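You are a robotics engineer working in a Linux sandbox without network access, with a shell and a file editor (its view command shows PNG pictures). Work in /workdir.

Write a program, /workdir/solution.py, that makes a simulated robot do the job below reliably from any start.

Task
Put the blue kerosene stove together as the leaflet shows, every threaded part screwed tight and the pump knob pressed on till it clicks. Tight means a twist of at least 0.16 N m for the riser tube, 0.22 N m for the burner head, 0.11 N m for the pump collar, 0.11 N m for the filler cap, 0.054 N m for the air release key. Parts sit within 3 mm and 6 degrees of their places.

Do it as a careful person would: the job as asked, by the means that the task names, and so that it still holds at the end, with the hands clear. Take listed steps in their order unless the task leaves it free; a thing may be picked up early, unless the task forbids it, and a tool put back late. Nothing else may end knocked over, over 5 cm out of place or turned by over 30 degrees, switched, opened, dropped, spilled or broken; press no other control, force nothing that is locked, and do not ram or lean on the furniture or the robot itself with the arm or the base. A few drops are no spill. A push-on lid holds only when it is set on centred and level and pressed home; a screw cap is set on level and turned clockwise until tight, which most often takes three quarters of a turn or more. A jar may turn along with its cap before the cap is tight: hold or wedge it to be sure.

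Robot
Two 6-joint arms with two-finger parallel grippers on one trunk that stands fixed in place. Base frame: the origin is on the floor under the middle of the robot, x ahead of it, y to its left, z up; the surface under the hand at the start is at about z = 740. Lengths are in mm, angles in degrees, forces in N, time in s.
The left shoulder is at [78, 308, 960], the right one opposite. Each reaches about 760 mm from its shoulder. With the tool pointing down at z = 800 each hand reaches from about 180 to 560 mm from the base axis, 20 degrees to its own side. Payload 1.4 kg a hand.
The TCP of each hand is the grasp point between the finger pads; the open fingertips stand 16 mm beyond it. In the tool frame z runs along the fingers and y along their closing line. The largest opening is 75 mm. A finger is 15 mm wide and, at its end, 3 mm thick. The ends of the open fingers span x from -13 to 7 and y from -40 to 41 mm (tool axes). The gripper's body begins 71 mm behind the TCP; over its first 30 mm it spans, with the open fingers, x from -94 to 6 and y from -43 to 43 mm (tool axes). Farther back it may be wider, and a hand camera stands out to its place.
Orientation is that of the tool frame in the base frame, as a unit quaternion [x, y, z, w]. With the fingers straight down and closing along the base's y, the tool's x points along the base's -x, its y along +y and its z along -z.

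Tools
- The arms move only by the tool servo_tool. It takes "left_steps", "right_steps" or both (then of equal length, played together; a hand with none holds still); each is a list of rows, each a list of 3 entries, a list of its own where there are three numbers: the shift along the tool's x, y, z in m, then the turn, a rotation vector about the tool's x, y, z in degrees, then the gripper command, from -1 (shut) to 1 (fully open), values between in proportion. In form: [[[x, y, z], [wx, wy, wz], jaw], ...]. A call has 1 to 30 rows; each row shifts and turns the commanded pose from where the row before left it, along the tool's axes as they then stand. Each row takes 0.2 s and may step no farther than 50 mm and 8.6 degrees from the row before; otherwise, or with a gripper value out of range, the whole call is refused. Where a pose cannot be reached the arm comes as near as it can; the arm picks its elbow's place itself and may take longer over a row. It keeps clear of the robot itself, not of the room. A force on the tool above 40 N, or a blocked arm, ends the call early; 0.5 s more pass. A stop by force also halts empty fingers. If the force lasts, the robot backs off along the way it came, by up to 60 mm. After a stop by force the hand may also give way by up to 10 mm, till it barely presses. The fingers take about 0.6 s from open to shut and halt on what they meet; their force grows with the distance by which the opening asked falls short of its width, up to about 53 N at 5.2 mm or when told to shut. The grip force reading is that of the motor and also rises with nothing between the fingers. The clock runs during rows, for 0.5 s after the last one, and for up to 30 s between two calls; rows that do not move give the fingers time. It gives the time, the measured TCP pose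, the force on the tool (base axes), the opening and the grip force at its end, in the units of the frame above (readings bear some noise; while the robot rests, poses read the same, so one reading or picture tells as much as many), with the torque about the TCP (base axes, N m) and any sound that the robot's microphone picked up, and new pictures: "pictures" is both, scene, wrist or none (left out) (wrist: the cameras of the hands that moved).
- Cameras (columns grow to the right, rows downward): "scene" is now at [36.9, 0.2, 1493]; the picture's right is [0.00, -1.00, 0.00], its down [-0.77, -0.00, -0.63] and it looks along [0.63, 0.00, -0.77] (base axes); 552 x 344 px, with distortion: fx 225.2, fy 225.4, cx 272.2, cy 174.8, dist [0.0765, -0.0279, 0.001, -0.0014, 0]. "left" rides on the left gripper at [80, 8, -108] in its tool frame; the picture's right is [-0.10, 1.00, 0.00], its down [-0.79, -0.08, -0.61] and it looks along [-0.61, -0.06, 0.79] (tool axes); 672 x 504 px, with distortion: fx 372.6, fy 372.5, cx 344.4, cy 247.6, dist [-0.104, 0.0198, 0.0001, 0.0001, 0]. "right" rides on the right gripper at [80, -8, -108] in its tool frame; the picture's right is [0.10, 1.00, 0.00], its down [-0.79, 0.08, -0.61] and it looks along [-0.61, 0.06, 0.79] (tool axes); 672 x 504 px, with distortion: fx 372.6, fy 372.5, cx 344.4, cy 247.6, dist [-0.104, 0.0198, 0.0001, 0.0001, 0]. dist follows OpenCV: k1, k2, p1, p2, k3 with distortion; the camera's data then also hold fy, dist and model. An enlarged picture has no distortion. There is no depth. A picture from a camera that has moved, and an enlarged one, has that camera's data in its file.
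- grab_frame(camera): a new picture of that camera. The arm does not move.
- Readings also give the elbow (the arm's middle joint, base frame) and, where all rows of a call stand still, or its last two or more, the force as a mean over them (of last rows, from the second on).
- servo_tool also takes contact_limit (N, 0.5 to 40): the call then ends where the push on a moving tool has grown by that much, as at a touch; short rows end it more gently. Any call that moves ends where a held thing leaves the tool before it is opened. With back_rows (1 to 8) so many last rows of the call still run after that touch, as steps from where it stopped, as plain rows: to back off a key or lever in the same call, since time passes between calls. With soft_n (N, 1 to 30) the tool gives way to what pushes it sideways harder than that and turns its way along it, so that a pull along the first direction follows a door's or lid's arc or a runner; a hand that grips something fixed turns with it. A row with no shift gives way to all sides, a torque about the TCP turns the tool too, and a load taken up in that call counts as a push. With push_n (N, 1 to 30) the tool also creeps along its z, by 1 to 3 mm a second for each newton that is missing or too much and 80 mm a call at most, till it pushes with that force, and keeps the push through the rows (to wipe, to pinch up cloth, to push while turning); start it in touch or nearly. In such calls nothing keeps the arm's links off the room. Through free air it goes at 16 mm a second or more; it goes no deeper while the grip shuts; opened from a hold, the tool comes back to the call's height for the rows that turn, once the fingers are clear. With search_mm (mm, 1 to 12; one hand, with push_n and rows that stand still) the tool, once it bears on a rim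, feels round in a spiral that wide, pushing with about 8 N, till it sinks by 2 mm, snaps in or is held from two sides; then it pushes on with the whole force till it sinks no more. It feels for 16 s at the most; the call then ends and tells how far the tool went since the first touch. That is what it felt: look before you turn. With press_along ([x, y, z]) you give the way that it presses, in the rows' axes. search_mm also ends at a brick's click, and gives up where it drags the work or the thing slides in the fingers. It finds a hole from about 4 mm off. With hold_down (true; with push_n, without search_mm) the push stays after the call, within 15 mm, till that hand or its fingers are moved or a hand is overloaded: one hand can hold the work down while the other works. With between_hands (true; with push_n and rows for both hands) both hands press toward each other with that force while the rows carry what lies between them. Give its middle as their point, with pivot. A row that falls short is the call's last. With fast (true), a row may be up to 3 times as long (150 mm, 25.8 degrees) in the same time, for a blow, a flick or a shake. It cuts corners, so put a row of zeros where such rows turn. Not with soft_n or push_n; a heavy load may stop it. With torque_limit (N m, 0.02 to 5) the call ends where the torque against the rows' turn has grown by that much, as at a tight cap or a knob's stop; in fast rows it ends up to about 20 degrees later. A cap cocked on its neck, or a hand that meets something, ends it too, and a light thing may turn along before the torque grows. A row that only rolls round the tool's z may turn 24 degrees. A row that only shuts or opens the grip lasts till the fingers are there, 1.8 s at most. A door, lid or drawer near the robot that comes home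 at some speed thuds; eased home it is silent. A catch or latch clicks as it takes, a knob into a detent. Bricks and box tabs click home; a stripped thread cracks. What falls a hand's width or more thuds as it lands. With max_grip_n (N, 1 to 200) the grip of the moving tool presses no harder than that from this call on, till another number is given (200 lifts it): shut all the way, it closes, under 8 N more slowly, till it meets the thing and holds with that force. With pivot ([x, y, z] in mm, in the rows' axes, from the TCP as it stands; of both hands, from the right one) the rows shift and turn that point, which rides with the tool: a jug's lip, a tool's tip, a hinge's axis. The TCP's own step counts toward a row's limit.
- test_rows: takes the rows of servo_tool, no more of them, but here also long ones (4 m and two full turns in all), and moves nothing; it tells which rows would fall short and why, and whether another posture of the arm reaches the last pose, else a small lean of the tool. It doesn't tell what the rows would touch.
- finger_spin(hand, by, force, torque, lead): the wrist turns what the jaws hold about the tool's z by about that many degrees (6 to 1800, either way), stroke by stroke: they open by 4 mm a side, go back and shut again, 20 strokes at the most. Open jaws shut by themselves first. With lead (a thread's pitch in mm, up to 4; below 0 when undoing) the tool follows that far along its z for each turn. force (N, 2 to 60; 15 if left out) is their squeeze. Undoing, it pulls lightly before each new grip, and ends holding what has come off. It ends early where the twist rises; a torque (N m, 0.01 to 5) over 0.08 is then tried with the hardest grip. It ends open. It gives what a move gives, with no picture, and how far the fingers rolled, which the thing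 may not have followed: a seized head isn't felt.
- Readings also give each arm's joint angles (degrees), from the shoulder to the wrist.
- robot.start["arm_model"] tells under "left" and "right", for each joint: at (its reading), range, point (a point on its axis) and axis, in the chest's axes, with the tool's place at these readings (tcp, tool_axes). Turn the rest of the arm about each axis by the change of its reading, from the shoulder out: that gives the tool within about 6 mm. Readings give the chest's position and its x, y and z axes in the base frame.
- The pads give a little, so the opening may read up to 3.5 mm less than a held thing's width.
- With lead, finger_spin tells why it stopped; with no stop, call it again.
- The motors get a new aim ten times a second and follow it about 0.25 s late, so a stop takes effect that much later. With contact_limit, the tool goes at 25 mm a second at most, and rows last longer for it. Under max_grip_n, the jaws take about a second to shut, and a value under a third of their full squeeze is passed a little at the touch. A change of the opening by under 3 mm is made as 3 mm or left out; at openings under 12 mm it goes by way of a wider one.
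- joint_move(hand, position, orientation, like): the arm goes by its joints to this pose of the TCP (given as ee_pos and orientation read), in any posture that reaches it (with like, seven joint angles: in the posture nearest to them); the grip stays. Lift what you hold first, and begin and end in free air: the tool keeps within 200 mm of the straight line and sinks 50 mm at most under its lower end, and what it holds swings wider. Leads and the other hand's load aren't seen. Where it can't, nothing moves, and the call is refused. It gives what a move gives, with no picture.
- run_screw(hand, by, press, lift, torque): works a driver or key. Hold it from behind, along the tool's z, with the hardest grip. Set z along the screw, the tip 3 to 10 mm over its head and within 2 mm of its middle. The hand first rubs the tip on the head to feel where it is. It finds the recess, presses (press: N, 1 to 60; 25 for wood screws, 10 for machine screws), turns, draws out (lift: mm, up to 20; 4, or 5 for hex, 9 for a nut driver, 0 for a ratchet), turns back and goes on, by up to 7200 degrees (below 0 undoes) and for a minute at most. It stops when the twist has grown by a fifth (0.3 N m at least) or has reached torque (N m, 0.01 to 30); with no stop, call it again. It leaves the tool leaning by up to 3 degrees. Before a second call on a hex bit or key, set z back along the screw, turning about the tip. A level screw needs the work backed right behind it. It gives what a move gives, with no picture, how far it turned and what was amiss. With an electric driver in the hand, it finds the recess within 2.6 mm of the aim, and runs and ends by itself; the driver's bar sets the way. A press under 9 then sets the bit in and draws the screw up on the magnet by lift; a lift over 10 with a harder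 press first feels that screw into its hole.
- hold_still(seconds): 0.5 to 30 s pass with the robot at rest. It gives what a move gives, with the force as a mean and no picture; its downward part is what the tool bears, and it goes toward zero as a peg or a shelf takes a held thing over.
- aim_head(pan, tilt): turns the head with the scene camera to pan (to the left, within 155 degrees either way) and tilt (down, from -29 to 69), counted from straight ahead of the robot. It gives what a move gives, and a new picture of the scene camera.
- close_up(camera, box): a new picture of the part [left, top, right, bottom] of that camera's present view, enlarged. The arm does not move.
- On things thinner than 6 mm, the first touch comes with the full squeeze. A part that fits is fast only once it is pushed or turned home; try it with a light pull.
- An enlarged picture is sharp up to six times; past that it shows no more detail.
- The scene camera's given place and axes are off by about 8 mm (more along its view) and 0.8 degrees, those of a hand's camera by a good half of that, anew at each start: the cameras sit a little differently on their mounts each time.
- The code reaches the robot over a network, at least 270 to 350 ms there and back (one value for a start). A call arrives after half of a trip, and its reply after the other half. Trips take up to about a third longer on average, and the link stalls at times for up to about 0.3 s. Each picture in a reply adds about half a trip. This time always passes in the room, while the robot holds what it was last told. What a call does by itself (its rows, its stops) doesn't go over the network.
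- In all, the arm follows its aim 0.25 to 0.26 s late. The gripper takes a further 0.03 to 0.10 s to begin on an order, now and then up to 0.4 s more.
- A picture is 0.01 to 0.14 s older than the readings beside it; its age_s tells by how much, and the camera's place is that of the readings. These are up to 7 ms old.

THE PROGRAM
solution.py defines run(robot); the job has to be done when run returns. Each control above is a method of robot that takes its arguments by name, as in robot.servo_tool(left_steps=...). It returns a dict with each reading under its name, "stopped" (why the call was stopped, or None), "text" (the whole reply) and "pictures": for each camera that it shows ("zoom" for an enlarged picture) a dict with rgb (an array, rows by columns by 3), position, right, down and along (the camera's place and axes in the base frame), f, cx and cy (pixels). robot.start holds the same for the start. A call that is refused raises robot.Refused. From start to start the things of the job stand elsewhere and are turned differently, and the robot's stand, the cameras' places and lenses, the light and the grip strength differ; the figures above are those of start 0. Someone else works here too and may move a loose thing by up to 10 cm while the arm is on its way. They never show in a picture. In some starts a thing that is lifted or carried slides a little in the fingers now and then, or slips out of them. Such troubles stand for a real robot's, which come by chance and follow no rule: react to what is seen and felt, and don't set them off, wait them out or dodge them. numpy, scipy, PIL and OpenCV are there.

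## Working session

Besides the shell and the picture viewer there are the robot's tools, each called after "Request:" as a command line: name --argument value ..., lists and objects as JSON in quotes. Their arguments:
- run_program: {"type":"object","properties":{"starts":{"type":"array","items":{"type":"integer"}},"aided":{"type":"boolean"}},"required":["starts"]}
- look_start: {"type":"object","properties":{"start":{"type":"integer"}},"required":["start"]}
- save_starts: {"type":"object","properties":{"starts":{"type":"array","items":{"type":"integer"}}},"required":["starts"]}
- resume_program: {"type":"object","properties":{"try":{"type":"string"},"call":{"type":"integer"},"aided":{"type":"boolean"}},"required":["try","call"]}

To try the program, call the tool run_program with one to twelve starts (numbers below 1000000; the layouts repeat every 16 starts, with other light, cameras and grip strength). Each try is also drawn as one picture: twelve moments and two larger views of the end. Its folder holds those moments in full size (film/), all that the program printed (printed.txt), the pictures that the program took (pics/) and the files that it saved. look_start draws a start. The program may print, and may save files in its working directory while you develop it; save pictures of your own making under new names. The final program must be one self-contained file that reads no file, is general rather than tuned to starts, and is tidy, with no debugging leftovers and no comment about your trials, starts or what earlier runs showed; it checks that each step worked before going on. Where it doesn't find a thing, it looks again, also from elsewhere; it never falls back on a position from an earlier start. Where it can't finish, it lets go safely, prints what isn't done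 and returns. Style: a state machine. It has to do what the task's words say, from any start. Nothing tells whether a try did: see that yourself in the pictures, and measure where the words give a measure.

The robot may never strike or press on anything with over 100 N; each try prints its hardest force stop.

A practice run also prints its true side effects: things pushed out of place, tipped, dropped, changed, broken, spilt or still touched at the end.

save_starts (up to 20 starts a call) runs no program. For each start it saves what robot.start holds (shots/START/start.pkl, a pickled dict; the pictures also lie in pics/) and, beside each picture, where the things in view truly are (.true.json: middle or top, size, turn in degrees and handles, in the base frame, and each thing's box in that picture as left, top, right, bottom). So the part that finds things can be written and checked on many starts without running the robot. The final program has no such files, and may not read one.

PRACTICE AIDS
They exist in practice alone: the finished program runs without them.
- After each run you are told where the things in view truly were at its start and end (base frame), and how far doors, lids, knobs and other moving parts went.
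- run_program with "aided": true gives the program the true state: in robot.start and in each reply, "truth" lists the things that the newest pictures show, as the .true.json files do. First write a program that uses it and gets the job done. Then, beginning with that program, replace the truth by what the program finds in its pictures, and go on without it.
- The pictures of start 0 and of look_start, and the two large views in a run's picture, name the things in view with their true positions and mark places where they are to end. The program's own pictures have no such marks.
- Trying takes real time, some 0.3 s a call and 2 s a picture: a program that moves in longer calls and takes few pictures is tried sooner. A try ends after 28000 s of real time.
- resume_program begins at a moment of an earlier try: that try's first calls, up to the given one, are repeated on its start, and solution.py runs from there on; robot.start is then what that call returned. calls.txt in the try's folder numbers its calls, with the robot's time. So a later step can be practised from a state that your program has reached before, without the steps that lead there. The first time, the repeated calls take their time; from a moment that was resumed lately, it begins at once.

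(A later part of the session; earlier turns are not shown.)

Request:
run_program --starts '[527,529,531,520,532,533,534,535]' --aided true

```text
start 527: the program ran to its end; ended at 1525 s after 710 calls; force stops 0; side effects: none; picture: runs/027_start527/film.png
truly, at the start (base frame, mm): stove tank middle [607.0, -55.0, 801.0], turned -85.0 degrees; priming cup middle [442.0, -309.0, 746.0], turned -74.0 degrees; inner burner cap middle [504.0, -273.0, 749.0], turned -91.0 degrees; outer burner cap middle [619.0, -292.0, 754.0], turned -125.0 degrees; stove leg middle [472.0, 333.0, 827.0], turned -179.0 degrees; stove leg middle [473.0, 283.0, 827.0], turned -180.0 degrees; stove leg middle [473.0, 233.0, 827.0], turned -180.0 degrees; pot ring middle [618.0, 222.0, 750.0], turned -106.0 degrees; pump plunger middle [458.0, 183.0, 800.0], turned -89.0 degrees; riser tube middle [398.0, -132.0, 769.0], turned -94.0 degrees; burner head middle [434.0, -423.0, 763.0], turned -108.0 degrees; pump collar middle [534.0, -338.0, 747.0], turned -99.0 degrees; pump knob middle [794.0, -307.0, 751.0], turned -115.0 degrees; filler cap middle [373.0, 301.0, 752.0], turned -92.0 degrees; air release key middle [538.0, -413.0, 751.0], turned -111.0 degrees; stove leg rack middle [470.0, 258.0, 759.0], turned -89.0 degrees
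truly, at the end (base frame, mm): stove tank middle [333.0, -20.0, 801.0], turned -86.0 degrees; outer burner cap middle [328.0, 48.0, 866.0], turned -85.0 degrees; stove leg middle [323.0, 113.0, 827.0], turned 94.0 degrees; stove leg middle [385.0, 21.0, 827.0], turned -26.0 degrees; stove leg middle [275.0, 12.0, 827.0], turned -146.0 degrees; pot ring middle [328.0, 49.0, 902.0], turned -72.0 degrees; pump plunger middle [370.0, -114.0, 850.0], turned -128.0 degrees; burner head middle [328.0, 49.0, 841.0], turned -59.0 degrees; pump collar middle [369.0, -114.0, 859.0], turned -83.0 degrees; pump knob middle [370.0, -114.0, 902.0], turned -82.0 degrees; filler cap middle [310.0, -118.0, 858.0], turned -163.0 degrees; air release key middle [310.0, -118.0, 875.0], turned -145.0 degrees; stove leg rack middle [469.0, 262.0, 759.0], turned -90.0 degrees
The stove is put together.

start 529: the program ran to its end; ended at 1605 s after 777 calls; force stops 0; side effects: none; picture: runs/027_start529/film.png
truly, at the start (base frame, mm): stove tank middle [636.0, 47.0, 801.0], turned -81.0 degrees; priming cup middle [365.0, -123.0, 746.0], turned -126.0 degrees; inner burner cap middle [431.0, -87.0, 749.0], turned -101.0 degrees; outer burner cap middle [624.0, -228.0, 754.0], turned -97.0 degrees; stove leg middle [427.0, 372.0, 827.0], turned 180.0 degrees; stove leg middle [427.0, 322.0, 827.0], turned 180.0 degrees; stove leg middle [427.0, 272.0, 827.0], turned 180.0 degrees; pot ring middle [637.0, 366.0, 750.0], turned -90.0 degrees; pump plunger middle [412.0, 222.0, 800.0], turned -90.0 degrees; riser tube middle [434.0, -144.0, 769.0], turned -106.0 degrees; burner head middle [380.0, -266.0, 763.0], turned -121.0 degrees; pump collar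 middle [489.0, -199.0, 747.0], turned -122.0 degrees; filler cap middle [480.0, 526.0, 752.0], turned -79.0 degrees; air release key middle [537.0, -380.0, 751.0], turned -123.0 degrees; stove leg rack middle [424.0, 297.0, 759.0], turned -90.0 degrees
truly, at the end (base frame, mm): stove tank middle [339.0, -27.0, 801.0], turned -87.0 degrees; outer burner cap middle [336.0, 42.0, 866.0], turned -64.0 degrees; stove leg middle [333.0, 106.0, 827.0], turned 93.0 degrees; stove leg middle [392.0, 13.0, 827.0], turned -27.0 degrees; stove leg middle [283.0, 7.0, 827.0], turned -147.0 degrees; pot ring middle [335.0, 41.0, 902.0], turned -177.0 degrees; pump plunger middle [373.0, -122.0, 850.0], turned -133.0 degrees; riser tube middle [336.0, 42.0, 799.0], turned -102.0 degrees; burner head middle [336.0, 42.0, 841.0], turned -90.0 degrees; pump collar middle [373.0, -122.0, 859.0], turned -120.0 degrees; pump knob middle [373.0, -122.0, 902.0], turned -145.0 degrees; filler cap middle [313.0, -125.0, 858.0], turned 161.0 degrees; air release key middle [313.0, -125.0, 875.0], turned -147.0 degrees; stove leg rack middle [424.0, 297.0, 759.0], turned -90.0 degrees
Setback: the burner head does not go in
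Setback: the pot ring has slipped in the fingers
The stove is put together.

start 531: the program ran to its end; ended at 1689 s after 757 calls; force stops 0; side effects: none; picture: runs/027_start531/film.png
truly, at the start (base frame, mm): stove tank middle [540.0, 37.0, 801.0], turned -92.0 degrees; priming cup middle [486.0, -247.0, 746.0], turned -85.0 degrees; inner burner cap middle [492.0, -185.0, 749.0], turned -72.0 degrees; outer burner cap middle [612.0, -199.0, 754.0], turned -90.0 degrees; stove leg middle [515.0, 400.0, 827.0], turned 154.0 degrees; stove leg middle [493.0, 356.0, 827.0], turned 154.0 degrees; stove leg middle [471.0, 311.0, 827.0], turned 154.0 degrees; pot ring middle [665.0, 354.0, 750.0], turned -76.0 degrees; pump plunger middle [436.0, 272.0, 800.0], turned -116.0 degrees; riser tube middle [421.0, -170.0, 769.0], turned -75.0 degrees; burner head middle [407.0, -235.0, 763.0], turned -109.0 degrees; pump collar middle [483.0, -321.0, 747.0], turned -63.0 degrees; pump knob middle [587.0, -301.0, 751.0], turned -83.0 degrees; filler cap middle [424.0, 492.0, 752.0], turned -105.0 degrees; air release key middle [403.0, -371.0, 751.0], turned -54.0 degrees; stove leg rack middle [480.0, 334.0, 759.0], turned -116.0 degrees
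truly, at the end (base frame, mm): stove tank middle [338.0, -26.0, 801.0], turned -87.0 degrees; outer burner cap middle [335.0, 43.0, 866.0], turned -71.0 degrees; stove leg middle [331.0, 106.0, 827.0], turned 93.0 degrees; stove leg middle [391.0, 13.0, 827.0], turned -27.0 degrees; stove leg middle [280.0, 8.0, 827.0], turned -147.0 degrees; pot ring middle [332.0, 42.0, 902.0], turned -178.0 degrees; pump plunger middle [371.0, -121.0, 850.0], turned -161.0 degrees; riser tube middle [335.0, 42.0, 799.0], turned -163.0 degrees; burner head middle [335.0, 42.0, 841.0], turned -66.0 degrees; pump collar middle [371.0, -121.0, 859.0], turned -47.0 degrees; pump knob middle [371.0, -121.0, 902.0], turned -157.0 degrees; filler cap middle [311.0, -124.0, 858.0], turned 142.0 degrees; air release key middle [311.0, -124.0, 875.0], turned 33.0 degrees; stove leg rack middle [475.0, 334.0, 759.0], turned -118.0 degrees
Setback: the filler cap has slipped in the fingers
Setback: the pump plunger does not go in
The stove is put together.

start 520: the program ran to its end; ended at 1573 s after 744 calls; force stops 0; side effects: none; picture: runs/027_start520/film.png
truly, at the start (base frame, mm): stove tank middle [553.0, 38.0, 801.0], turned -85.0 degrees; priming cup middle [481.0, -222.0, 746.0], turned -82.0 degrees; inner burner cap middle [647.0, -211.0, 749.0], turned -77.0 degrees; outer burner cap middle [553.0, -233.0, 754.0], turned -101.0 degrees; stove leg middle [447.0, 422.0, 827.0], turned 165.0 degrees; stove leg middle [435.0, 374.0, 827.0], turned 165.0 degrees; stove leg middle [422.0, 325.0, 827.0], turned 165.0 degrees; pot ring middle [620.0, 336.0, 750.0], turned -72.0 degrees; pump plunger middle [395.0, 281.0, 800.0], turned -105.0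 degrees; riser tube middle [407.0, -160.0, 769.0], turned -84.0 degrees; burner head middle [409.0, -226.0, 763.0], turned -79.0 degrees; pump collar middle [514.0, -306.0, 747.0], turned -63.0 degrees; pump knob middle [658.0, -344.0, 751.0], turned -116.0 degrees; filler cap middle [550.0, 473.0, 752.0], turned -99.0 degrees; air release key middle [591.0, -301.0, 751.0], turned -67.0 degrees; stove leg rack middle [426.0, 350.0, 759.0], turned -105.0 degrees
truly, at the end (base frame, mm): stove tank middle [339.0, -25.0, 801.0], turned -90.0 degrees; outer burner cap middle [339.0, 44.0, 866.0], turned 2.0 degrees; stove leg middle [338.0, 108.0, 827.0], turned 91.0 degrees; stove leg middle [395.0, 12.0, 827.0], turned -29.0 degrees; stove leg middle [284.0, 11.0, 827.0], turned -150.0 degrees; pot ring middle [338.0, 42.0, 902.0], turned -90.0 degrees; pump plunger middle [369.0, -121.0, 850.0], turned -166.0 degrees; burner head middle [339.0, 44.0, 841.0], turned -38.0 degrees; pump collar middle [369.0, -121.0, 859.0], turned -45.0 degrees; pump knob middle [369.0, -121.0, 902.0], turned -100.0 degrees; filler cap middle [309.0, -122.0, 858.0], turned -97.0 degrees; air release key middle [309.0, -122.0, 875.0], turned -150.0 degrees; stove leg rack middle [423.0, 350.0, 759.0], turned -106.0 degrees
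Setback: the pot ring has slipped in the fingers
Setback: the fingers have lost the air release key
Setback: the fingers have lost the pump collar
The stove is put together.

start 532: the program ran to its end; ended at 1536 s after 723 calls; force stops 0; side effects: none; picture: runs/027_start532/film.png
truly, at the start (base frame, mm): stove tank middle [512.0, -10.0, 801.0], turned -96.0 degrees; priming cup middle [405.0, -281.0, 746.0], turned -79.0 degrees; inner burner cap middle [549.0, -233.0, 749.0], turned -108.0 degrees; outer burner cap middle [671.0, -269.0, 754.0], turned -99.0 degrees; stove leg middle [457.0, 370.0, 827.0], turned 167.0 degrees; stove leg middle [445.0, 321.0, 827.0], turned 167.0 degrees; stove leg middle [434.0, 272.0, 827.0], turned 167.0 degrees; pot ring middle [657.0, 271.0, 750.0], turned -74.0 degrees; pump plunger middle [408.0, 227.0, 800.0], turned -103.0 degrees; riser tube middle [497.0, -232.0, 769.0], turned -103.0 degrees; burner head middle [469.0, -373.0, 763.0], turned -87.0 degrees; pump collar middle [629.0, -343.0, 747.0], turned -74.0 degrees; pump knob middle [564.0, -355.0, 751.0], turned -83.0 degrees; filler cap middle [411.0, 466.0, 752.0], turned -54.0 degrees; air release key middle [513.0, -311.0, 751.0], turned -54.0 degrees; stove leg rack middle [437.0, 297.0, 759.0], turned -103.0 degrees
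truly, at the end (base frame, mm): stove tank middle [329.0, -27.0, 801.0], turned -90.0 degrees; outer burner cap middle [330.0, 41.0, 866.0], turned -62.0 degrees; stove leg middle [330.0, 105.0, 827.0], turned 90.0 degrees; stove leg middle [385.0, 9.0, 827.0], turned -30.0 degrees; stove leg middle [273.0, 9.0, 827.0], turned -151.0 degrees; pot ring middle [328.0, 37.0, 902.0], turned 152.0 degrees; pump plunger middle [358.0, -123.0, 850.0], turned -150.0 degrees; burner head middle [330.0, 42.0, 841.0], turned -44.0 degrees; pump collar middle [358.0, -124.0, 859.0], turned -44.0 degrees; pump knob middle [358.0, -123.0, 902.0], turned -51.0 degrees; filler cap middle [298.0, -123.0, 858.0], turned -158.0 degrees; air release key middle [298.0, -123.0, 875.0], turned 29.0 degrees; stove leg rack middle [437.0, 297.0, 759.0], turned -103.0 degrees
Setback: the fingers have missed the pot ring
Setback: the pot ring has slipped in the fingers
Setback: the pot ring has slipped in the fingers
Setback: the fingers have missed the pot ring
Setback: the pot ring does not sit well
Not done: pot ring, filler cap, air release key, pump plunger, pump collar, pump knob
The stove is put together.

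start 533: the program ran to its end; ended at 2202 s after 1025 calls; force stops 0; side effects: none; picture: runs/027_start533/film.png
truly, at the start (base frame, mm): stove tank middle [539.0, -1.0, 801.0], turned -99.0 degrees; priming cup middle [384.0, -223.0, 746.0], turned -105.0 degrees; inner burner cap middle [566.0, -206.0, 749.0], turned -73.0 degrees; outer burner cap middle [460.0, -213.0, 754.0], turned -88.0 degrees; stove leg middle [496.0, 373.0, 827.0], turned -180.0 degrees; stove leg middle [496.0, 323.0, 827.0], turned -180.0 degrees; stove leg middle [496.0, 273.0, 827.0], turned -180.0 degrees; pot ring middle [666.0, 331.0, 750.0], turned -96.0 degrees; pump plunger middle [481.0, 223.0, 800.0], turned -90.0 degrees; riser tube middle [388.0, -134.0, 769.0], turned -84.0 degrees; burner head middle [464.0, -365.0, 763.0], turned -93.0 degrees; pump collar middle [594.0, -320.0, 747.0], turned -110.0 degrees; pump knob middle [589.0, -263.0, 751.0], turned -129.0 degrees; filler cap middle [590.0, 489.0, 752.0], turned -56.0 degrees; air release key middle [518.0, -492.0, 751.0], turned -111.0 degrees; stove leg rack middle [493.0, 298.0, 759.0], turned -90.0 degrees
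truly, at the end (base frame, mm): stove tank middle [352.0, -41.0, 801.0], turned -78.0 degrees; outer burner cap middle [338.0, 27.0, 866.0], turned -47.0 degrees; stove leg middle [325.0, 89.0, 827.0], turned 102.0 degrees; stove leg middle [399.0, 6.0, 827.0], turned -18.0 degrees; stove leg middle [290.0, -16.0, 827.0], turned -138.0 degrees; pot ring middle [336.0, 27.0, 902.0], turned -168.0 degrees; pump plunger middle [400.0, -130.0, 850.0], turned -119.0 degrees; burner head middle [338.0, 26.0, 841.0], turned -52.0 degrees; pump collar middle [400.0, -130.0, 859.0], turned -58.0 degrees; pump knob middle [306.0, -525.0, 751.0], turned -168.0 degrees; filler cap middle [342.0, -142.0, 858.0], turned -129.0 degrees; air release key middle [342.0, -142.0, 875.0], turned 28.0 degrees; stove leg rack middle [491.0, 298.0, 759.0], turned -89.0 degrees; small oil cup middle [486.0, -873.0, 756.0], turned -90.0 degrees; small oil cup middle [561.0, -873.0, 756.0], turned -90.0 degrees
Setback: the burner head does not go in
Setback: the filler cap does not go in
Setback: the fingers sit askew on the air release key
Setback: the pump collar does not go in

start 534: the program ran to its end; ended at 1862 s after 876 calls; force stops 0; side effects: none; picture: runs/027_start534/film.png
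truly, at the start (base frame, mm): stove tank middle [568.0, 89.0, 801.0], turned -97.0 degrees; priming cup middle [328.0, -86.0, 746.0], turned -88.0 degrees; inner burner cap middle [416.0, -77.0, 749.0], turned -69.0 degrees; outer burner cap middle [587.0, -154.0, 754.0], turned -102.0 degrees; stove leg middle [335.0, 360.0, 827.0], turned -163.0 degrees; stove leg middle [349.0, 312.0, 827.0], turned -163.0 degrees; stove leg middle [364.0, 265.0, 827.0], turned -163.0 degrees; pot ring middle [656.0, 441.0, 750.0], turned -106.0 degrees; pump plunger middle [364.0, 212.0, 800.0], turned -73.0 degrees; riser tube middle [418.0, -128.0, 769.0], turned -113.0 degrees; burner head middle [370.0, -289.0, 763.0], turned -104.0 degrees; pump collar middle [430.0, -180.0, 747.0], turned -92.0 degrees; pump knob middle [677.0, -227.0, 751.0], turned -110.0 degrees; filler cap middle [425.0, 466.0, 752.0], turned -103.0 degrees; air release key middle [376.0, -355.0, 751.0], turned -110.0 degrees; stove leg rack middle [354.0, 288.0, 759.0], turned -73.0 degrees
truly, at the end (base frame, mm): stove tank middle [336.0, -28.0, 801.0], turned -88.0 degrees; outer burner cap middle [333.0, 41.0, 866.0], turned -58.0 degrees; stove leg middle [332.0, 105.0, 827.0], turned 92.0 degrees; stove leg middle [390.0, 11.0, 827.0], turned -28.0 degrees; stove leg middle [279.0, 6.0, 827.0], turned -148.0 degrees; pot ring middle [334.0, 40.0, 902.0], turned -178.0 degrees; pump plunger middle [368.0, -124.0, 850.0], turned -103.0 degrees; riser tube middle [333.0, 41.0, 799.0], turned -103.0 degrees; burner head middle [333.0, 41.0, 841.0], turned -45.0 degrees; pump collar middle [368.0, -123.0, 859.0], turned -97.0 degrees; pump knob middle [368.0, -124.0, 902.0], turned -61.0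 degrees; filler cap middle [308.0, -125.0, 858.0], turned 167.0 degrees; air release key middle [308.0, -125.0, 875.0], turned -148.0 degrees; stove leg rack middle [354.0, 288.0, 759.0], turned -73.0 degrees; small oil cup middle [436.0, -773.0, 756.0], turned -90.0 degrees
Setback: the pump collar is not where it was
Setback: the leg has slipped in the fingers
Setback: the pot ring has slipped in the fingers
Setback: the pot ring has slipped in the fingers
Setback: the pump collar does not go in
The stove is put together.

start 535: the program ran to its end; ended at 1488 s after 714 calls; force stops 0; side effects: none; picture: runs/027_start535/film.png
truly, at the start (base frame, mm): stove tank middle [653.0, 39.0, 801.0], turned -89.0 degrees; priming cup middle [504.0, -244.0, 746.0], turned -95.0 degrees; inner burner cap middle [569.0, -225.0, 749.0], turned -124.0 degrees; outer burner cap middle [622.0, -281.0, 754.0], turned -103.0 degrees; stove leg middle [431.0, 347.0, 827.0], turned 169.0 degrees; stove leg middle [422.0, 298.0, 827.0], turned 169.0 degrees; stove leg middle [412.0, 249.0, 827.0], turned 169.0 degrees; pot ring middle [598.0, 310.0, 750.0], turned -84.0 degrees; pump plunger middle [388.0, 203.0, 800.0], turned -101.0 degrees; riser tube middle [468.0, -138.0, 769.0], turned -57.0 degrees; burner head middle [381.0, -203.0, 763.0], turned -55.0 degrees; pump collar middle [553.0, -322.0, 747.0], turned -79.0 degrees; pump knob middle [657.0, -357.0, 751.0], turned -89.0 degrees; filler cap middle [357.0, 450.0, 752.0], turned -71.0 degrees; air release key middle [470.0, -425.0, 751.0], turned -104.0 degrees; stove leg rack middle [415.0, 274.0, 759.0], turned -101.0 degrees
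truly, at the end (base frame, mm): stove tank middle [337.0, -18.0, 801.0], turned -87.0 degrees; outer burner cap middle [333.0, 49.0, 866.0], turned -40.0 degrees; stove leg middle [330.0, 114.0, 827.0], turned 94.0 degrees; stove leg middle [390.0, 21.0, 827.0], turned -26.0 degrees; stove leg middle [279.0, 15.0, 827.0], turned -147.0 degrees; pot ring middle [334.0, 49.0, 902.0], turned -88.0 degrees; pump plunger middle [372.0, -113.0, 850.0], turned -144.0 degrees; burner head middle [333.0, 50.0, 841.0], turned -37.0 degrees; pump collar middle [371.0, -113.0, 859.0], turned 0.0 degrees; pump knob middle [372.0, -113.0, 902.0], turned -71.0 degrees; filler cap middle [311.0, -116.0, 858.0], turned 169.0 degrees; air release key middle [311.0, -116.0, 875.0], turned 33.0 degrees; stove leg rack middle [415.0, 274.0, 759.0], turned -101.0 degrees
The stove is put together.
```

```bash
cd /workdir && python3 tw.py '027_*' | cut -c1-220; cat runs/027_start533/printed.txt | tail -20; cat runs/027_start532/printed.txt | tail
```

```text
burner 520 true 1459 free 0.16..0.31 last 0.35 ssssssss.38/6 .64/4 .69/4 .78/4 .88/2
burner 527 true 1453 free 0.14..0.28 last 0.21 ssssssss.20/6 .41/5 .57/4 .57/2 .63/2 .78/1
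burner 529 true 1456 free 0.25..0.29 last 0.27 ssssssss.36/6 .44/6 .61/4 .71/4 .84/2
burner 531 true 1459 free 0.17..0.31 last 0.28 ssssssss.32/5 .36/6 .46/5 .61/4 .78/3 .93/1
burner 532 true 1457 free 0.15..0.30 last 0.35 ssssssss.38/6 .51/4 .75/4 .81/3
burner 533 true 1458 free 0.13..0.23 last 0.15 ssssssss.10/6 .31/6 .43/3 .61/4 .82/2
burner 534 true 1458 free 0.13..0.17 last 0.18 ssssssss.05/7 -.00/8 .07/6 .15/7 .22/5 .29/6 .56/3 .63/3 .76/3 .79/2 .87/1
burner 535 true 1453 free 0.24..0.33 last 0.30 ssssssss.31/6 .47/5 .64/3 .81/3
filler 520 true 1081 free 0.23..0.30 last 0.40 ssssss.40/6 .59/5 1.13/1
filler 527 true 1080 free 0.13..0.25 last 0.32 ssssss.33/7 .40/6 .41/5 .64/1 .63/0 .58/0 .85/0
filler 529 true 1080 free 0.17..0.26 last 0.30 ssssss.33/7 .29/6 .34/6 .49/4 .73/0 .79/0 1.07/0
filler 531 true 1079 free 0.16..0.26 last 0.40 ssssss.36/6 .53/5 .60/0 .45/0 .33/0 .69/0 .84/0
filler 532 true 1080 free 0.11..0.16 last 0.32 ssssss.20/7 .27/6 .46/0 .71/0 .91/0
filler 533 true 1080 free 0.10..0.15 last 0.20 ssssss.21/6 .14/6 .29/6 .57/3 .72/0 .69/0 .73/0 .72/0
filler 534 true 1080 free -0.12..-0.06 last 0.11 ssssss.08/7 .14/6 .54/3 .62/0 .68/0 .59/0 .55/0
filler 535 true 1081 free 0.26..0.33 last 0.43 ssssss.40/6 .43/5 .52/6 .89/0
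pump c 520 true 1080 free 0.25..0.33 last 0.30 ssssss.26/11 .39/5 .38/5 .43/3 STOP .01/-1 .53/1 1.01/0
pump c 527 true 1078 free 0.17..0.28 last 0.40 ssssss.32/6 .35/5 .39/4 .23/0 .59/0 .81/0
pump c 529 true 1081 free 0.14..0.23 last 0.35 ssssss.30/7 .37/5 .40/6 .42/2 .25/0 .64/0 .87/0
pump c 531 true 1080 free 0.11..0.14 last 0.37 ssssss.34/6 .53/0 .39/0 .68/0 .82/0
pump c 532 true 1079 free 0.10..0.19 last 0.31 ssssss.30/6 .29/7 .48/2 .27/0 .49/0 .81/0
pump c 533 true 1077 free -0.02..0.06 last 0.29 ssssss.12/7 .24/5 .26/0 .28/0 .60/0 .79/0 .88/0
pump c 534 true 1081 free -0.10..-0.07 last 0.06 ssssss.02/7 .06/6 .10/6 .19/5 .35/0 .10/0 .40/0 .68/0 .77/0 .85/0
pump c 535 true 1082 free 0.24..0.31 last 0.34 ssssss.38/6 .44/5 .46/5 .63/4 .59/0 .45/0
riser  520 true 1440 free 0.18..0.30 last 0.39 sssssssss.48/6 .52/3 .48/4 1.06/0
riser  527 true 1441 free 0.19..0.26 last 0.46 sssssssss.56/5 .56/5 .83/2
riser  529 true 1439 free 0.17..0.28 last 0.47 sssssssss.56/6 .59/4 .87/2
riser  531 true 1439 free 0.13..0.24 last 0.35 sssssssss.47/6 .46/5 1.20/0
riser  532 true 1440 free 0.17..0.23 last 0.26 sssssssss.42/13 .47/5 .89/2
riser  533 true 1441 free 0.13..0.22 last 0.40 sssssssss.44/5 .46/5 .82/2
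riser  534 true 1441 free 0.11..0.21 last 0.38 sssssssss.36/6 .39/5 .88/2
riser  535 true 1439 free 0.17..0.28 last 0.26 ssssss.21/-4 .19/7 s.24/-14 .32/6 ss.29/6 .29/7 .28/6 .30/7 .31/6 .26/7 .28/6 .25/7 .24/6 .26/6 .36/6 .42/5 .46/5 .57/5 .57/4 .63/3
Setback: the burner head does not go in
Setback: the filler cap does not go in
Setback: the fingers sit askew on the air release key
Setback: the pump collar does not go in
Setback: the fingers have missed the pot ring
Setback: the pot ring has slipped in the fingers
Setback: the pot ring has slipped in the fingers
Setback: the fingers have missed the pot ring
Setback: the pot ring does not sit well
Not done: pot ring, filler cap, air release key, pump plunger, pump collar, pump knob
The stove is put together.
```

```bash
cd /workdir && cat src/l_job.py
```

```text
from k_fitting import *


# ---------------------------------------------------------------------------
# The job, as a state machine: each state does one step and returns the next state
# ---------------------------------------------------------------------------

SEATS = [Seat(RISER, pose(29.6 * UP), 9, 10, 2.5, turns=1440, squeeze=22),
         Seat(CUP, pose(75.2 * UP), 11.7, 10, 3.2),
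         Seat(HEAD, pose(78 * UP), 9, 10, 3.2, turns=1455, squeeze=15),
         Seat(INNER_CAP, pose(111.5 * UP), 12.3, 6, 4.5),
         Seat(OUTER_CAP, pose(111.5 * UP), 6.8, 6, 4.5, peg=True, clear=18),
         *(Seat(LEG, SOCKETS[index] @ pose(-33.8 * UP), 33.8, 10, 4.5, peg=True, drop=22, push=1.2) for index in (2, 0, 1)),
         Seat(RING, pose(153.4 * UP), 10.5, 0, 0),
         Seat(FILLER_CAP, pose(NECK - 12 * UP), 12, 5, 5, turns=1080, squeeze=23),
         Seat(KEY, pose(NECK + 4.8 * UP), 7.2, 7, 2.5, turns=1080, squeeze=14),
         Seat(PLUNGER, pose(BARREL - 62 * UP), 63.5, 8, 4.5, peg=True, drop=25, landing=2, push=1.2),
         Seat(COLLAR, pose(BARREL - 11 * UP), 11, 6, 3, turns=1080, squeeze=23, clear=49),
         Seat(KNOB, pose(BARREL + 29 * UP), 9, 10, 2.5)]
LOOKOUTS = [vec(x, y, TABLE) for y in (-460, -260, -60, 60, 260, 460) for x in (330, 580)]
CHECK_SIDES = ((-70, 0, 5), (70, 0, 5), (20, 20, 5), (-20, -20, 5))
MOST_STATES, MOST_SETBACKS, MOST_MOVES, MOST_HAULS = 400, 8, 12, 4


class Job:
    """Stage is the state to come back to after a setback or a side task."""

    def __init__(self, robot):
        self.robot, self.bench = robot, Bench(robot)
        self.left, self.right = self.hands = [Hand(robot, side, self.bench) for side in SIDES]
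        self.seats = list(SEATS)
        self.stage = self.survey
        self.haul = self.grasp = self.fitting = None
        self.setbacks = self.hauls = 0
        self.drawbacks, self.moves, self.laid_out, self.fitted = {}, Counter(), [], []

    def run(self):
        state = self.stage
        for _ in range(MOST_STATES):
            DEV.say('STATE', state.__name__)  # dev
            try:
                state = state()
            except (Trouble, self.robot.Refused, np.linalg.LinAlgError) as trouble:
                print(f'Setback: {trouble}')
                DEV.say('SETBACK', repr(trouble)[:200])  # dev
                self.setbacks += 1
                state = self.recover if self.setbacks <= MOST_SETBACKS else None
            if state is None:
                return

    # Helpers

    @property
    def seat(self):
        return self.seats[0]

    def begin(self, stage):
        self.stage, self.setbacks = stage, 0
        return stage

    def parts_for(self, seat):
        return [part for part in self.bench.parts if part.kind.upright is seat.kind and part.known and part not in self.fitted]

    def fitter_of(self, part):
        return self.left if part.kind.upright in (RING, LEG) else self.right

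    def use(self, hand):
        """Get the other hand out of this one's way."""
        for other in self.hands:
            if other is not hand:
                other.park()
        return hand

    def look_round(self, hand, views):
        """Look at the tank from several places; returns how often it showed."""
        point, count = self.bench.tank.middle, 0
        for view in views:
            if self.use(hand).visit(point, *view):
                view = hand.look()
                count += bool(self.bench.sight_tank([view]))
                if self.hauls:
                    self.bench.refresh(view)
        return count

    def scan(self, points):
        """Look at these places on the table with the hands' cameras, for as long as parts are missing."""
        for point in points:
            hand = nearest_first(self.hands, point)[0]
            if self.bench.missing and self.use(hand).visit(point, 330):
                self.bench.discover([hand.look()], self.bench.missing)

    def pick(self, grasp):
        """Take a part, after a setback a little higher or lower; False if it has moved and the plan is void."""
        self.grasp, self.fitting = grasp, None
        self.use(grasp.hand)
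        if not sight_before_grasp(grasp):
            return False
        take(grasp, pose((0, 3, 0, -3)[self.setbacks % 4] * (not grasp.thing.kind.angle) * UP))
        return True

    def relay(self, part, taker, keep_off=NO_POSTS):
        """Take a step toward having a loose part upright and within the taker's easy reach; False if there is none."""
        self.moves[part] += 1
        if self.moves[part] > MOST_MOVES:
            return False
        plan = turning_plan(self.hands, part, keep_off) or relay_plan(self.hands, part, taker, keep_off)
        if plan and self.pick(plan[0]):
            put_down(*plan)
        return bool(plan)

    def look_closely(self, hand, part):
        """A view of a loose part from close by, or None if the hand cannot get there."""
        roll = (0, 50, -50)[self.setbacks % 3]
        if any(self.use(hand).visit(part.middle, max(distance, 3 * part.kind.reach), roll) for distance in (190, 260, 330)):
            view = hand.look()
            if part not in self.bench.refresh(view, part):
                part.lose()
                raise Trouble(f'the {part.kind.name} is not where it seemed to be')
            return view

    def draw_in(self, part):
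        """Rake in a part that is too far off to be gripped; False if it is not, or if that cannot be done."""
        hand = nearest_first(self.hands, part.place)[0]
        if norm((part.place - hand.base)[:2]) < 470 or grasps(hand, part):
            return False
        view = self.look_closely(hand, part)
        if view:
            self.bench.sight(part, [view])
        stroke = rake_plan(hand, part)
        if stroke:
            rake(hand, stroke)
            part.lose()
        return bool(stroke)

    def bring_near(self, part):
        """Take a step toward having a loose part handy; False if there is none."""
        taker = self.fitter_of(part)
        if part.carrier or self.moves[part] > MOST_MOVES or is_handy(taker, part):
            return False
        return self.relay(part, taker) or self.draw_in(part)

    def can_work_at(self, seat):
        """Whether the tank stands so that a hand can reach this seat with its part."""
        if seat.kind in LONG_KINDS:
            return any(grasp_for_seat(self.hands, part, seat) for part in self.parts_for(seat))
        part = Thing(seat.kind, np.eye(4))
        ways = (Grasp(self.fitter_of(part), part, *seat.kind.holds[0], pitch) for pitch in seat.pitches)
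        return any(seatings(grasp.hand, part, seat, grasp.grip, grasp.width) for grasp in ways)

    def in_place(self, frame):
        """Whether a part sits well; the ring, which nothing centres, is held to a closer measure while tries are left."""
        miss, kind = frame[:3, 3] - self.seat.local[:3, 3], self.seat.kind
        play = 2.2 if kind is RING and self.setbacks < 5 else 3
        return norm(miss[:2]) < play and miss[2] < (4.5 if kind is LEG else 3) and lean_of(frame) < 6

    # States that get things ready

    def survey(self):
        """Find the things on the table with the head's camera."""
        for hand in self.hands:
            hand.jump(hand.parking)
        for aim in HEAD_AIMS:
            if not self.bench.rack or self.bench.missing:
                self.bench.survey(aim, self.bench.load_of(None))
        if not self.bench.rack:
            raise Trouble('the tank or the rack is not in sight')
        return self.begin(self.calibrate)

    def calibrate(self):
        """Learn where each hand's fingers and camera truly are."""
        before = self.bench.tank.frame
        for hand in self.hands:
            for across in (300, 380, 220):
                self.use(hand).travel(pose((330, hand.sign * across, 985), tool_axes(0)), 50)
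                if hand.find_fingers(hand.look()):
                    break
            if not self.look_round(hand, ((330, 0), (300, -hand.sign * 50))):
                raise Trouble(f'the tank does not show to the {hand.side} hand')
        self.bench.realign(before)
        if self.use(self.left).visit(apply(self.bench.rack.frame, 40 * UP), 330):
            sight_rack(self.bench, self.left.look())
        hardest = next(seat for seat in SEATS if seat.kind is LEG)
        self.drawbacks = {place: drawback(place, self.left, hardest) for place in WORK_PLACES}
        DEV.say('drawbacks', list(self.drawbacks.values()))  # dev
        return self.begin(self.clear_way)

    def clear_way(self):
        """Plan the tank's way to where both hands can work on it, and take away what stands there."""
        plan = haul_plan(self.bench, *self.hands, self.drawbacks)
        if not plan:
            self.look_round(self.left, ((300, 40), (300, -40)))
            raise Trouble('there is no way to bring the tank within reach')
        self.haul, in_way = plan
        DEV.say('haul', self.haul.place, self.haul.bow, [part.kind.name for part in in_way])  # dev
        for part in sorted(in_way, key=lambda part: norm(part.place - self.right.base)):
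            if any(self.relay(part, taker, self.haul.swept) for taker in (self.fitter_of(part), self.left)):
                return self.resume
        return self.move_tank

    def move_tank(self):
        grip_tank(self.bench, self.haul)
        self.hauls += 1
        drag_tank(self.bench, self.haul)
        release_tank(*self.hands)
        for hand in self.hands[::-1]:
            self.look_round(hand, ((270, -80), (250, 0, 0, 10), (270, 80)))
        DEV.say('tank', self.bench.tank.place, yaw_of(self.bench.tank.frame), DEV.truth('tank'), [self.can_work_at(seat) for seat in self.seats])  # dev
        if all(map(self.can_work_at, self.seats)) or self.hauls >= MOST_HAULS:
            return self.begin(self.lay_out)
        if norm((self.bench.tank.place - self.haul.at(1)[:3, 3])[:2]) < 10:
            self.drawbacks[self.haul.place] += 100
        return self.clear_way

    def lay_out(self):
        """While the stove is low, bring near the parts that no hand could take straight to their seats."""
        for seat in self.seats:
            for part in self.parts_for(seat):
                if part.carrier is None and part.kind is not RING and part not in self.laid_out:
                    if not grasp_for_seat(self.hands, part, seat) and self.bring_near(part):
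                        return self.resume
                    self.laid_out.append(part)
        return self.begin(self.fetch)

    # States that fit one part

    def fetch(self):
        """Pick up the next part, or first get it to where and how it can be picked up."""
        if not self.seats:
            return None
        DEV.say('=====', self.seat.kind.name)  # dev
        parts = self.parts_for(self.seat)
        if not parts:
            return self.search
        for part in parts:
            grasp = grasp_for_seat(self.hands, part, self.seat)
            if grasp:
                return self.insert if self.pick(grasp) else self.fetch
        part = next((part for part in parts if not part.carrier), parts[0])
        plan = raising_plan(self.hands, part, self.seat)
        if plan and self.pick(plan[0]):
            stand_up(*plan)
            return self.insert
        if plan or self.bring_near(part):
            return self.resume
        raise Trouble(f'the {part.kind.name} is out of reach')

    def insert(self):
        self.fitting = Fitting(self.grasp, self.seat)
        self.fitting.insert()
        self.stage = self.check
        return self.screw if self.seat.threaded else self.release

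    def screw(self):
        self.fitting.screw()
        return self.release

    def release(self):
        self.stage = self.check
        self.fitting.release()
        return self.check

    def check(self):
        """See that the part sits in its place, a large one from three sides.

        The plunger's bright rod does not show well; it was felt into the barrel.
        """
        hand, part = self.fitting.hand, self.fitting.part
        if part.kind is PLUNGER:
            return self.tick_off
        views = stove_views(hand, part)
        seen = None if part.kind.large else seen_on_stove(self.bench, part, views)
        if seen is None or not self.in_place(seen):
            visits = (side for side in CHECK_SIDES if any(hand.visit(part.middle, way, *side) for way in (240, 280, 330)))
            views += [view for _ in islice(visits, 2) for view in stove_views(hand, part)]
            found = seen_on_stove(self.bench, part, views)
            seen = seen if found is None else found
        if seen is None:
            part.lose()
            self.stage = self.fetch
            raise Trouble(f'the {part.kind.name} is not on the stove')
        if self.in_place(seen) and self.fitting.secure:
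            return self.tick_off
        part.local = seen
        return self.take_again

    def tick_off(self):
        self.fitted.append(self.fitting.part)
        self.seats.pop(0)
        return self.begin(self.fetch)

    def take_again(self):
        """Grip a part that is on the stove but not home, to screw it on or to set it in anew."""
        hand, part, seat = self.fitting.hand, self.fitting.part, self.seat
        self.setbacks += 1
        self.grasp = grasp_for_seat([hand], part, seat)
        if not self.grasp or self.setbacks > MOST_SETBACKS:
            raise Trouble(f'the {part.kind.name} does not sit well')
        miss = part.local[:3, 3] - seat.local[:3, 3]
        engaged = seat.threaded and miss[2] < seat.entry - 2.5 and norm(miss[:2]) < 3.5
        hand.travel(self.grasp.before(self.grasp.back), self.grasp.jaw)
        error = hand.locate_tank([hand.look()]) @ inverse(self.bench.tank.frame)
        frame = error @ part.frame
        self.stage = self.check
        take(self.grasp, error, lift=not engaged)
        if not engaged:
            self.stage = self.fetch
            return self.insert
        self.fitting = Fitting(self.grasp, seat, frame, self.fitting.turned)
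        return self.screw

    # States that deal with setbacks

    def recover(self):
        """Get the hands into a known state: a large part is tried again as it is held, a small one is taken anew."""
        for hand in self.hands:
            if hand.held and self.fitting:
                firm = has_hold(hand, self.grasp.width)
                if firm and self.seat.kind.large:
                    return self.insert
                if not firm and self.fitting.over_seat:
                    return self.release
            self.empty(hand)
        return self.resume

    def empty(self, hand):
        """Put down what the hand still holds. A part that slips out just above its hole in the rack drops back in."""
        part, grasp, rack = hand.held, self.grasp, self.bench.rack
        if part and hand.width > 2:
            set_aside(grasp)
        elif part and grasp.carrier is rack and norm((part.frame - rack.frame @ grasp.origin)[:2, 3]) < 12:
            part.local, part.carrier, part.fallen = grasp.origin, rack, True
        elif part:
            part.lose()
        if hand.jaw == 0:
            hand.let_go(hand.width + 22)
            withdraw(hand)
        hand.send(hand.rows([hand.order]), max_grip_n=200)

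    def resume(self):
        """Take up the stage again, once it is known where and how each part lies that has fallen."""
        fallen = [part for part in self.bench.load_of(None) if part.fallen]
        if not fallen:
            return self.stage
        return self.examine if all(part.known for part in fallen) else self.search

    def search(self):
        """Look for missing parts: where they were last, then with the head's camera, then all over with the hands'."""
        bench, missing = self.bench, self.bench.missing
        self.scan([part.place for part in missing if part.fallen])
        for aim in HEAD_AIMS[:3]:
            if bench.missing:
                for hand in self.hands:
                    hand.park()
                bench.survey(aim, bench.missing)
        self.scan(LOOKOUTS)
        if bench.missing == missing:
            self.setbacks += 2
            for part in missing:
                part.fallen = True
            raise Trouble('nowhere in sight: ' + ', '.join(part.kind.name for part in missing))
        return self.resume

    def examine(self):
        """Look closely at a part that has fallen, to see how it rests."""
        part = next(part for part in self.bench.loose if part.fallen)
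        hand = nearest_first(self.hands, part.place)[0]
        if self.look_closely(hand, part):
            self.bench.recognise(hand.look(part.middle, np.clip(70 / part.kind.reach, 1, 2.5)), part)
        part.fallen = False
        return self.resume

    def finish(self):
        """Leave the hands empty and clear of the work, and tell what is not done."""
        for hand in self.hands:
            try:
                self.empty(hand)
                hand.park()
            except (Trouble, self.robot.Refused) as trouble:
                print(f'The {hand.side} hand could not be parked: {trouble}')
        if self.seats:
            print('Not done: ' + ', '.join(seat.kind.name for seat in self.seats))
        else:
            print('The stove is put together.')


def run(robot):
    robot = DEV.begin(robot)  # dev
    job = Job(robot)
    DEV.hook('job', job)  # dev
    job.run()
    job.finish()
```

```bash
cd /workdir && ls -la runs/027_start532 runs/027_start533 | head -40; cat devtap.py | head -120; tail -30 runs/027_start533/dev.txt | cut -c1-220; tail -5 runs/027_start533/calls.txt | cut -c1-200
```

```text
runs/027_start532:
total 5172
drwxr-xr-x   5 agent agent    4096 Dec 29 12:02 .
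drwxr-xr-x 154 agent agent    4096 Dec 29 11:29 ..
-rw-r--r--   1 agent agent   16600 Jan  1  1970 calls.txt
-rw-r--r--   1 agent agent   45521 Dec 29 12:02 dev.txt
drwxr-xr-x   2 agent agent    4096 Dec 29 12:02 film
-rw-r--r--   1 agent agent 1488842 Jan  1  1970 film.png
-rw-r--r--   1 agent agent 3544551 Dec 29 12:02 log.pkl
drwxr-xr-x   2 agent agent    4096 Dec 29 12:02 p
drwxr-xr-x   2 agent agent   12288 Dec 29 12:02 pics
-rw-r--r--   1 agent agent     343 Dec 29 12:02 printed.txt
-rw-r--r--   1 agent agent  146454 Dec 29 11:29 solution.py

runs/027_start533:
total 6512
drwxr-xr-x   5 agent agent    4096 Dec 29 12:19 .
drwxr-xr-x 154 agent agent    4096 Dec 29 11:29 ..
-rw-r--r--   1 agent agent   23904 Jan  1  1970 calls.txt
-rw-r--r--   1 agent agent   65959 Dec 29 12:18 dev.txt
drwxr-xr-x   2 agent agent    4096 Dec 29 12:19 film
-rw-r--r--   1 agent agent 1470835 Jan  1  1970 film.png
-rw-r--r--   1 agent agent 4910376 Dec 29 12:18 log.pkl
drwxr-xr-x   2 agent agent    4096 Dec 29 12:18 p
drwxr-xr-x   2 agent agent   12288 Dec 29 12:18 pics
-rw-r--r--   1 agent agent     173 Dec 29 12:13 printed.txt
-rw-r--r--   1 agent agent  146454 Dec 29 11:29 solution.py
"development taps; every use in src ends with '# dev'"
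import os, numpy as np
np.set_printoptions(precision=1,suppress=True,linewidth=200)
def fmt(a):
    if isinstance(a,np.ndarray): return '['+' '.join(fmt(x) for x in a)+']'
    if isinstance(a,(float,np.floating)): return (f'{a:.2f}' if abs(a)<1 else f'{a:.1f}').replace('0.','.',1 if abs(a)<1 else 0)
    if isinstance(a,(list,tuple)): return '('+' '.join(fmt(x) for x in a)+')'
    return str(a)
class Dev:
    robot=None; f=None; start=0
    def begin(s,robot):
        from devlog import Log
        s.robot=Log(robot); s.robot.say=s.say; s.f=open('dev.txt','w'); s.start=int(os.getcwd().split('start')[-1].split('_')[0]); return s.robot
    def say(s,*a):
        if s.f: s.f.write(f"{s.robot.last.get('time_s',0):.0f}s c{s.robot.calls} p{s.robot._n} "+' '.join(fmt(x) for x in a)+'\n'); s.f.flush()
        else: print(*(fmt(x) for x in a))
    hooks={}
    def hook(s,name,*a):
        if name in s.hooks: s.hooks[name](*a)
    def option(s,name,f,v): return s.hooks[name](f,v) if name in s.hooks else v
    def view(s,v,bench,hand=None):
        if s.robot: s.robot.note('view',frame=v.frame,tool=hand and v.tool,width=hand and hand.width,side=hand and hand.side,things=[(t.kind.name,t.frame) for t in bench.things])
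    def truth(s,name,near=None):
        "true (x, y, foot z, top z, yaw, tilt) in the true tank's frame"
        T={}
        for t in s.robot.last.get('truth',()): T.setdefault(t['name'],[]).append(t)
        s.tank=T.get('stove tank',[getattr(s,'tank',None)])[0]
        L=T.get({'leg':'stove leg','tank':'stove tank'}.get(name,name))
        if not L or not s.tank: return '-'
        a=np.radians(s.tank['yaw']); R=np.array([[np.cos(a),np.sin(a)],[-np.sin(a),np.cos(a)]])
        if name=='tank': return 'T',np.array(s.tank['centre'][:2])-68.3*R[0],s.tank['yaw'],s.tank['tilt']
        L=[('T',R@(np.array(t['centre'][:2])-s.tank['centre'][:2])+[68.3,0],t['foot_top_z'][0]-740,t['foot_top_z'][1]-740,(t['yaw']-s.tank['yaw']+180)%360-180,t['tilt']) for t in L]
        return L if near is None else min(L,key=lambda t:np.linalg.norm(t[1]-near))
DEV=Dev()
2116s c994 p145   shove 4.4 3.5 -.55 -2.5 (T [165.3 28.4] 118.0 136.0 20.0 6)
2118s c995 p145  settled [.23 -1.3 1.8] 6.1 30.5 (T [165.3 28.4] 114.0 132.0 20.0 5)
2120s c996 p145  upright [-.95 -.63 -.05] .39 30.2 (T [165.3 28.4] 114.0 129.0 17.0 0)
2120s c996 p145  VERDICT pump collar True truly True
2120s c996 p145 STATE screw
2123s c997 p145  stroke 90 h -0.0 tw 0.04 lag [0. 0. 0.] [-.15 1.3 .82] .76 30.5 (T [165.3 28.4] 114.0 129.0 -73.0 0)
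2132s c999 p145  stroke 301 h -0.3 tw -0.02 lag [0. 0. 0.] [.80 -1.3 -1.3] 1.0 30.5 (T [165.3 28.4] 113.0 128.0 76.0 0)
2142s c1001 p145  stroke 512 h -0.9 tw 0.04 lag [-0.7  0.   0.6] [.79 .45 -2.0] .86 30.5 (T [165.3 28.4] 113.0 128.0 -135.0 0)
2151s c1003 p145  stroke 723 h -1.5 tw 0.06 lag [-0.5  0.   1.3] [.57 .77 -1.4] .78 30.8 (T [165.3 28.4] 112.0 127.0 16.0 0)
2160s c1005 p145  stroke 934 h -2.1 tw 0.04 lag [-0.   0.   1.3] [.56 -.32 -2.4] 1.1 30.5 (T [165.3 28.4] 112.0 127.0 165.0 0)
2169s c1007 p145  stroke 1070 h -2.6 tw 0.29 lag [-0.2  0.   1.5] [2.9 -1.1 -.96] 1.4 30.5 (T [165.3 28.4] 111.0 126.0 32.0 0)
2175s c1009 p145  twist 0.12 at 1076 [.90 -.43 -3.6] .06 30.8 (T [165.3 28.4] 111.0 126.0 25.0 0)
2177s c1010 p145  twist 0.24 at 1082 [1.1 -.26 -3.7] .07 30.8 (T [165.3 28.4] 111.0 126.0 20.0 0)
2178s c1011 p145  twist 0.26 at 1088 [.73 .41 -3.9] .20 30.8 (T [165.3 28.4] 111.0 126.0 20.0 0)
2179s c1012 p145  twist 0.28 at 1093 [1.1 -.41 -3.8] .12 30.2 (T [165.3 28.4] 111.0 126.0 20.0 0)
2180s c1013 p145  twist 0.60 at 1097 [1.1 -.24 -3.8] .36 30.2 (T [165.3 28.4] 111.0 126.0 20.0 0)
2182s c1014 p145  twist 0.79 at 1100 [.80 .38 -3.9] .56 30.5 (T [165.3 28.4] 111.0 126.0 20.0 0)
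2183s c1015 p145  twist 0.88 at 1103 [.03 .22 -3.7] .34 30.5 (T [165.3 28.4] 111.0 126.0 20.0 0)
2183s c1015 p145 STATE release
2189s c1018 p145 STATE check
2189s c1020 p147 sight tank 5 [.63 -.07 .26 .04 -.37 -.33] .85 753
2189s c1020 p147 SITS pump collar 2 [-.07 -.08 .25 -.64 .69 -.57] .92 189 (T [165.3 28.4] 111.0 126.0 20.0 0)
2189s c1020 p147 STATE tick_off
2189s c1020 p147 STATE fetch
2189s c1020 p147 ===== pump knob 142MB
2195s c1022 p148 adopt ((p knob 0 .89 2))
2195s c1022 p148 sight pump knob 6.0 [.28 .36 -.12 .01 .00 .02] 1.0 54
2195s c1022 p148 before right pump knob 0 -5.9 [.09 -1.4 .00 .00 .00 .00]
2201s c1025 p148 place_at ([-1.2 2.9 -.75] [-.73 -.42 .37])
2201s c1026 p148 CUT
1021 2195.3 s servo_tool
1022 2195.7 s grab_frame
1023 2197.9 s servo_tool
1024 2200.0 s servo_tool
1025 2201.4 s servo_tool
```

```bash
cd /workdir && grep -n -E "STATE|SETBACK|=====" runs/027_start532/dev.txt | sed -n '/pot ring/,$p' | cut -c1-160 | head -90
```

```text
377:847s c391 p77 ===== pot ring 118MB
384:865s c400 p78 STATE insert
409:888s c411 p82 STATE release
410:893s c414 p82 STATE check
421:903s c422 p88 STATE take_again
425:914s c427 p89 SETBACK Trouble('the fingers have missed the pot ring')
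426:914s c427 p89 STATE recover
427:920s c431 p89 STATE resume
428:920s c431 p89 STATE check
434:931s c439 p95 STATE take_again
439:947s c447 p96 SETBACK Trouble('the pot ring has slipped in the fingers')
440:947s c447 p96 STATE recover
441:947s c447 p96 STATE release
442:953s c450 p96 STATE check
447:962s c458 p102 STATE take_again
452:978s c466 p103 SETBACK Trouble('the pot ring has slipped in the fingers')
453:978s c466 p103 STATE recover
454:978s c466 p103 STATE release
455:983s c469 p103 STATE check
460:992s c477 p109 STATE take_again
464:1006s c484 p110 SETBACK Trouble('the fingers have missed the pot ring')
465:1006s c484 p110 STATE recover
466:1012s c488 p110 STATE resume
467:1012s c488 p110 STATE check
472:1021s c496 p116 STATE take_again
473:1021s c496 p116 SETBACK Trouble('the pot ring does not sit well')
475:1030s c499 p116 STATE fetch
476:1030s c499 p116 ===== filler cap 130MB
483:1044s c506 p117 STATE insert
501:1072s c521 p119 STATE screw
513:1131s c538 p119 STATE release
514:1137s c541 p119 STATE check
517:1137s c543 p121 STATE tick_off
518:1137s c543 p121 STATE fetch
519:1137s c543 p121 ===== air release key 137MB
526:1153s c550 p122 STATE insert
545:1184s c566 p124 STATE screw
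565:1266s c591 p124 STATE release
566:1272s c594 p124 STATE check
569:1272s c596 p126 STATE tick_off
570:1272s c596 p126 STATE fetch
571:1272s c596 p126 ===== pump plunger 130MB
576:1289s c603 p127 STATE insert
598:1326s c622 p129 STATE release
599:1331s c625 p129 STATE check
600:1331s c625 p129 STATE tick_off
601:1331s c625 p129 STATE fetch
602:1331s c625 p129 ===== pump collar 130MB
608:1350s c634 p130 STATE insert
645:1406s c664 p134 STATE screw
658:1465s c682 p134 STATE release
659:1470s c685 p134 STATE check
662:1470s c687 p136 STATE tick_off
663:1470s c687 p136 STATE fetch
664:1470s c687 p136 ===== pump knob 130MB
670:1488s c696 p137 STATE insert
693:1524s c715 p139 STATE release
694:1529s c718 p139 STATE check
697:1529s c720 p141 STATE tick_off
698:1529s c720 p141 STATE fetch
```

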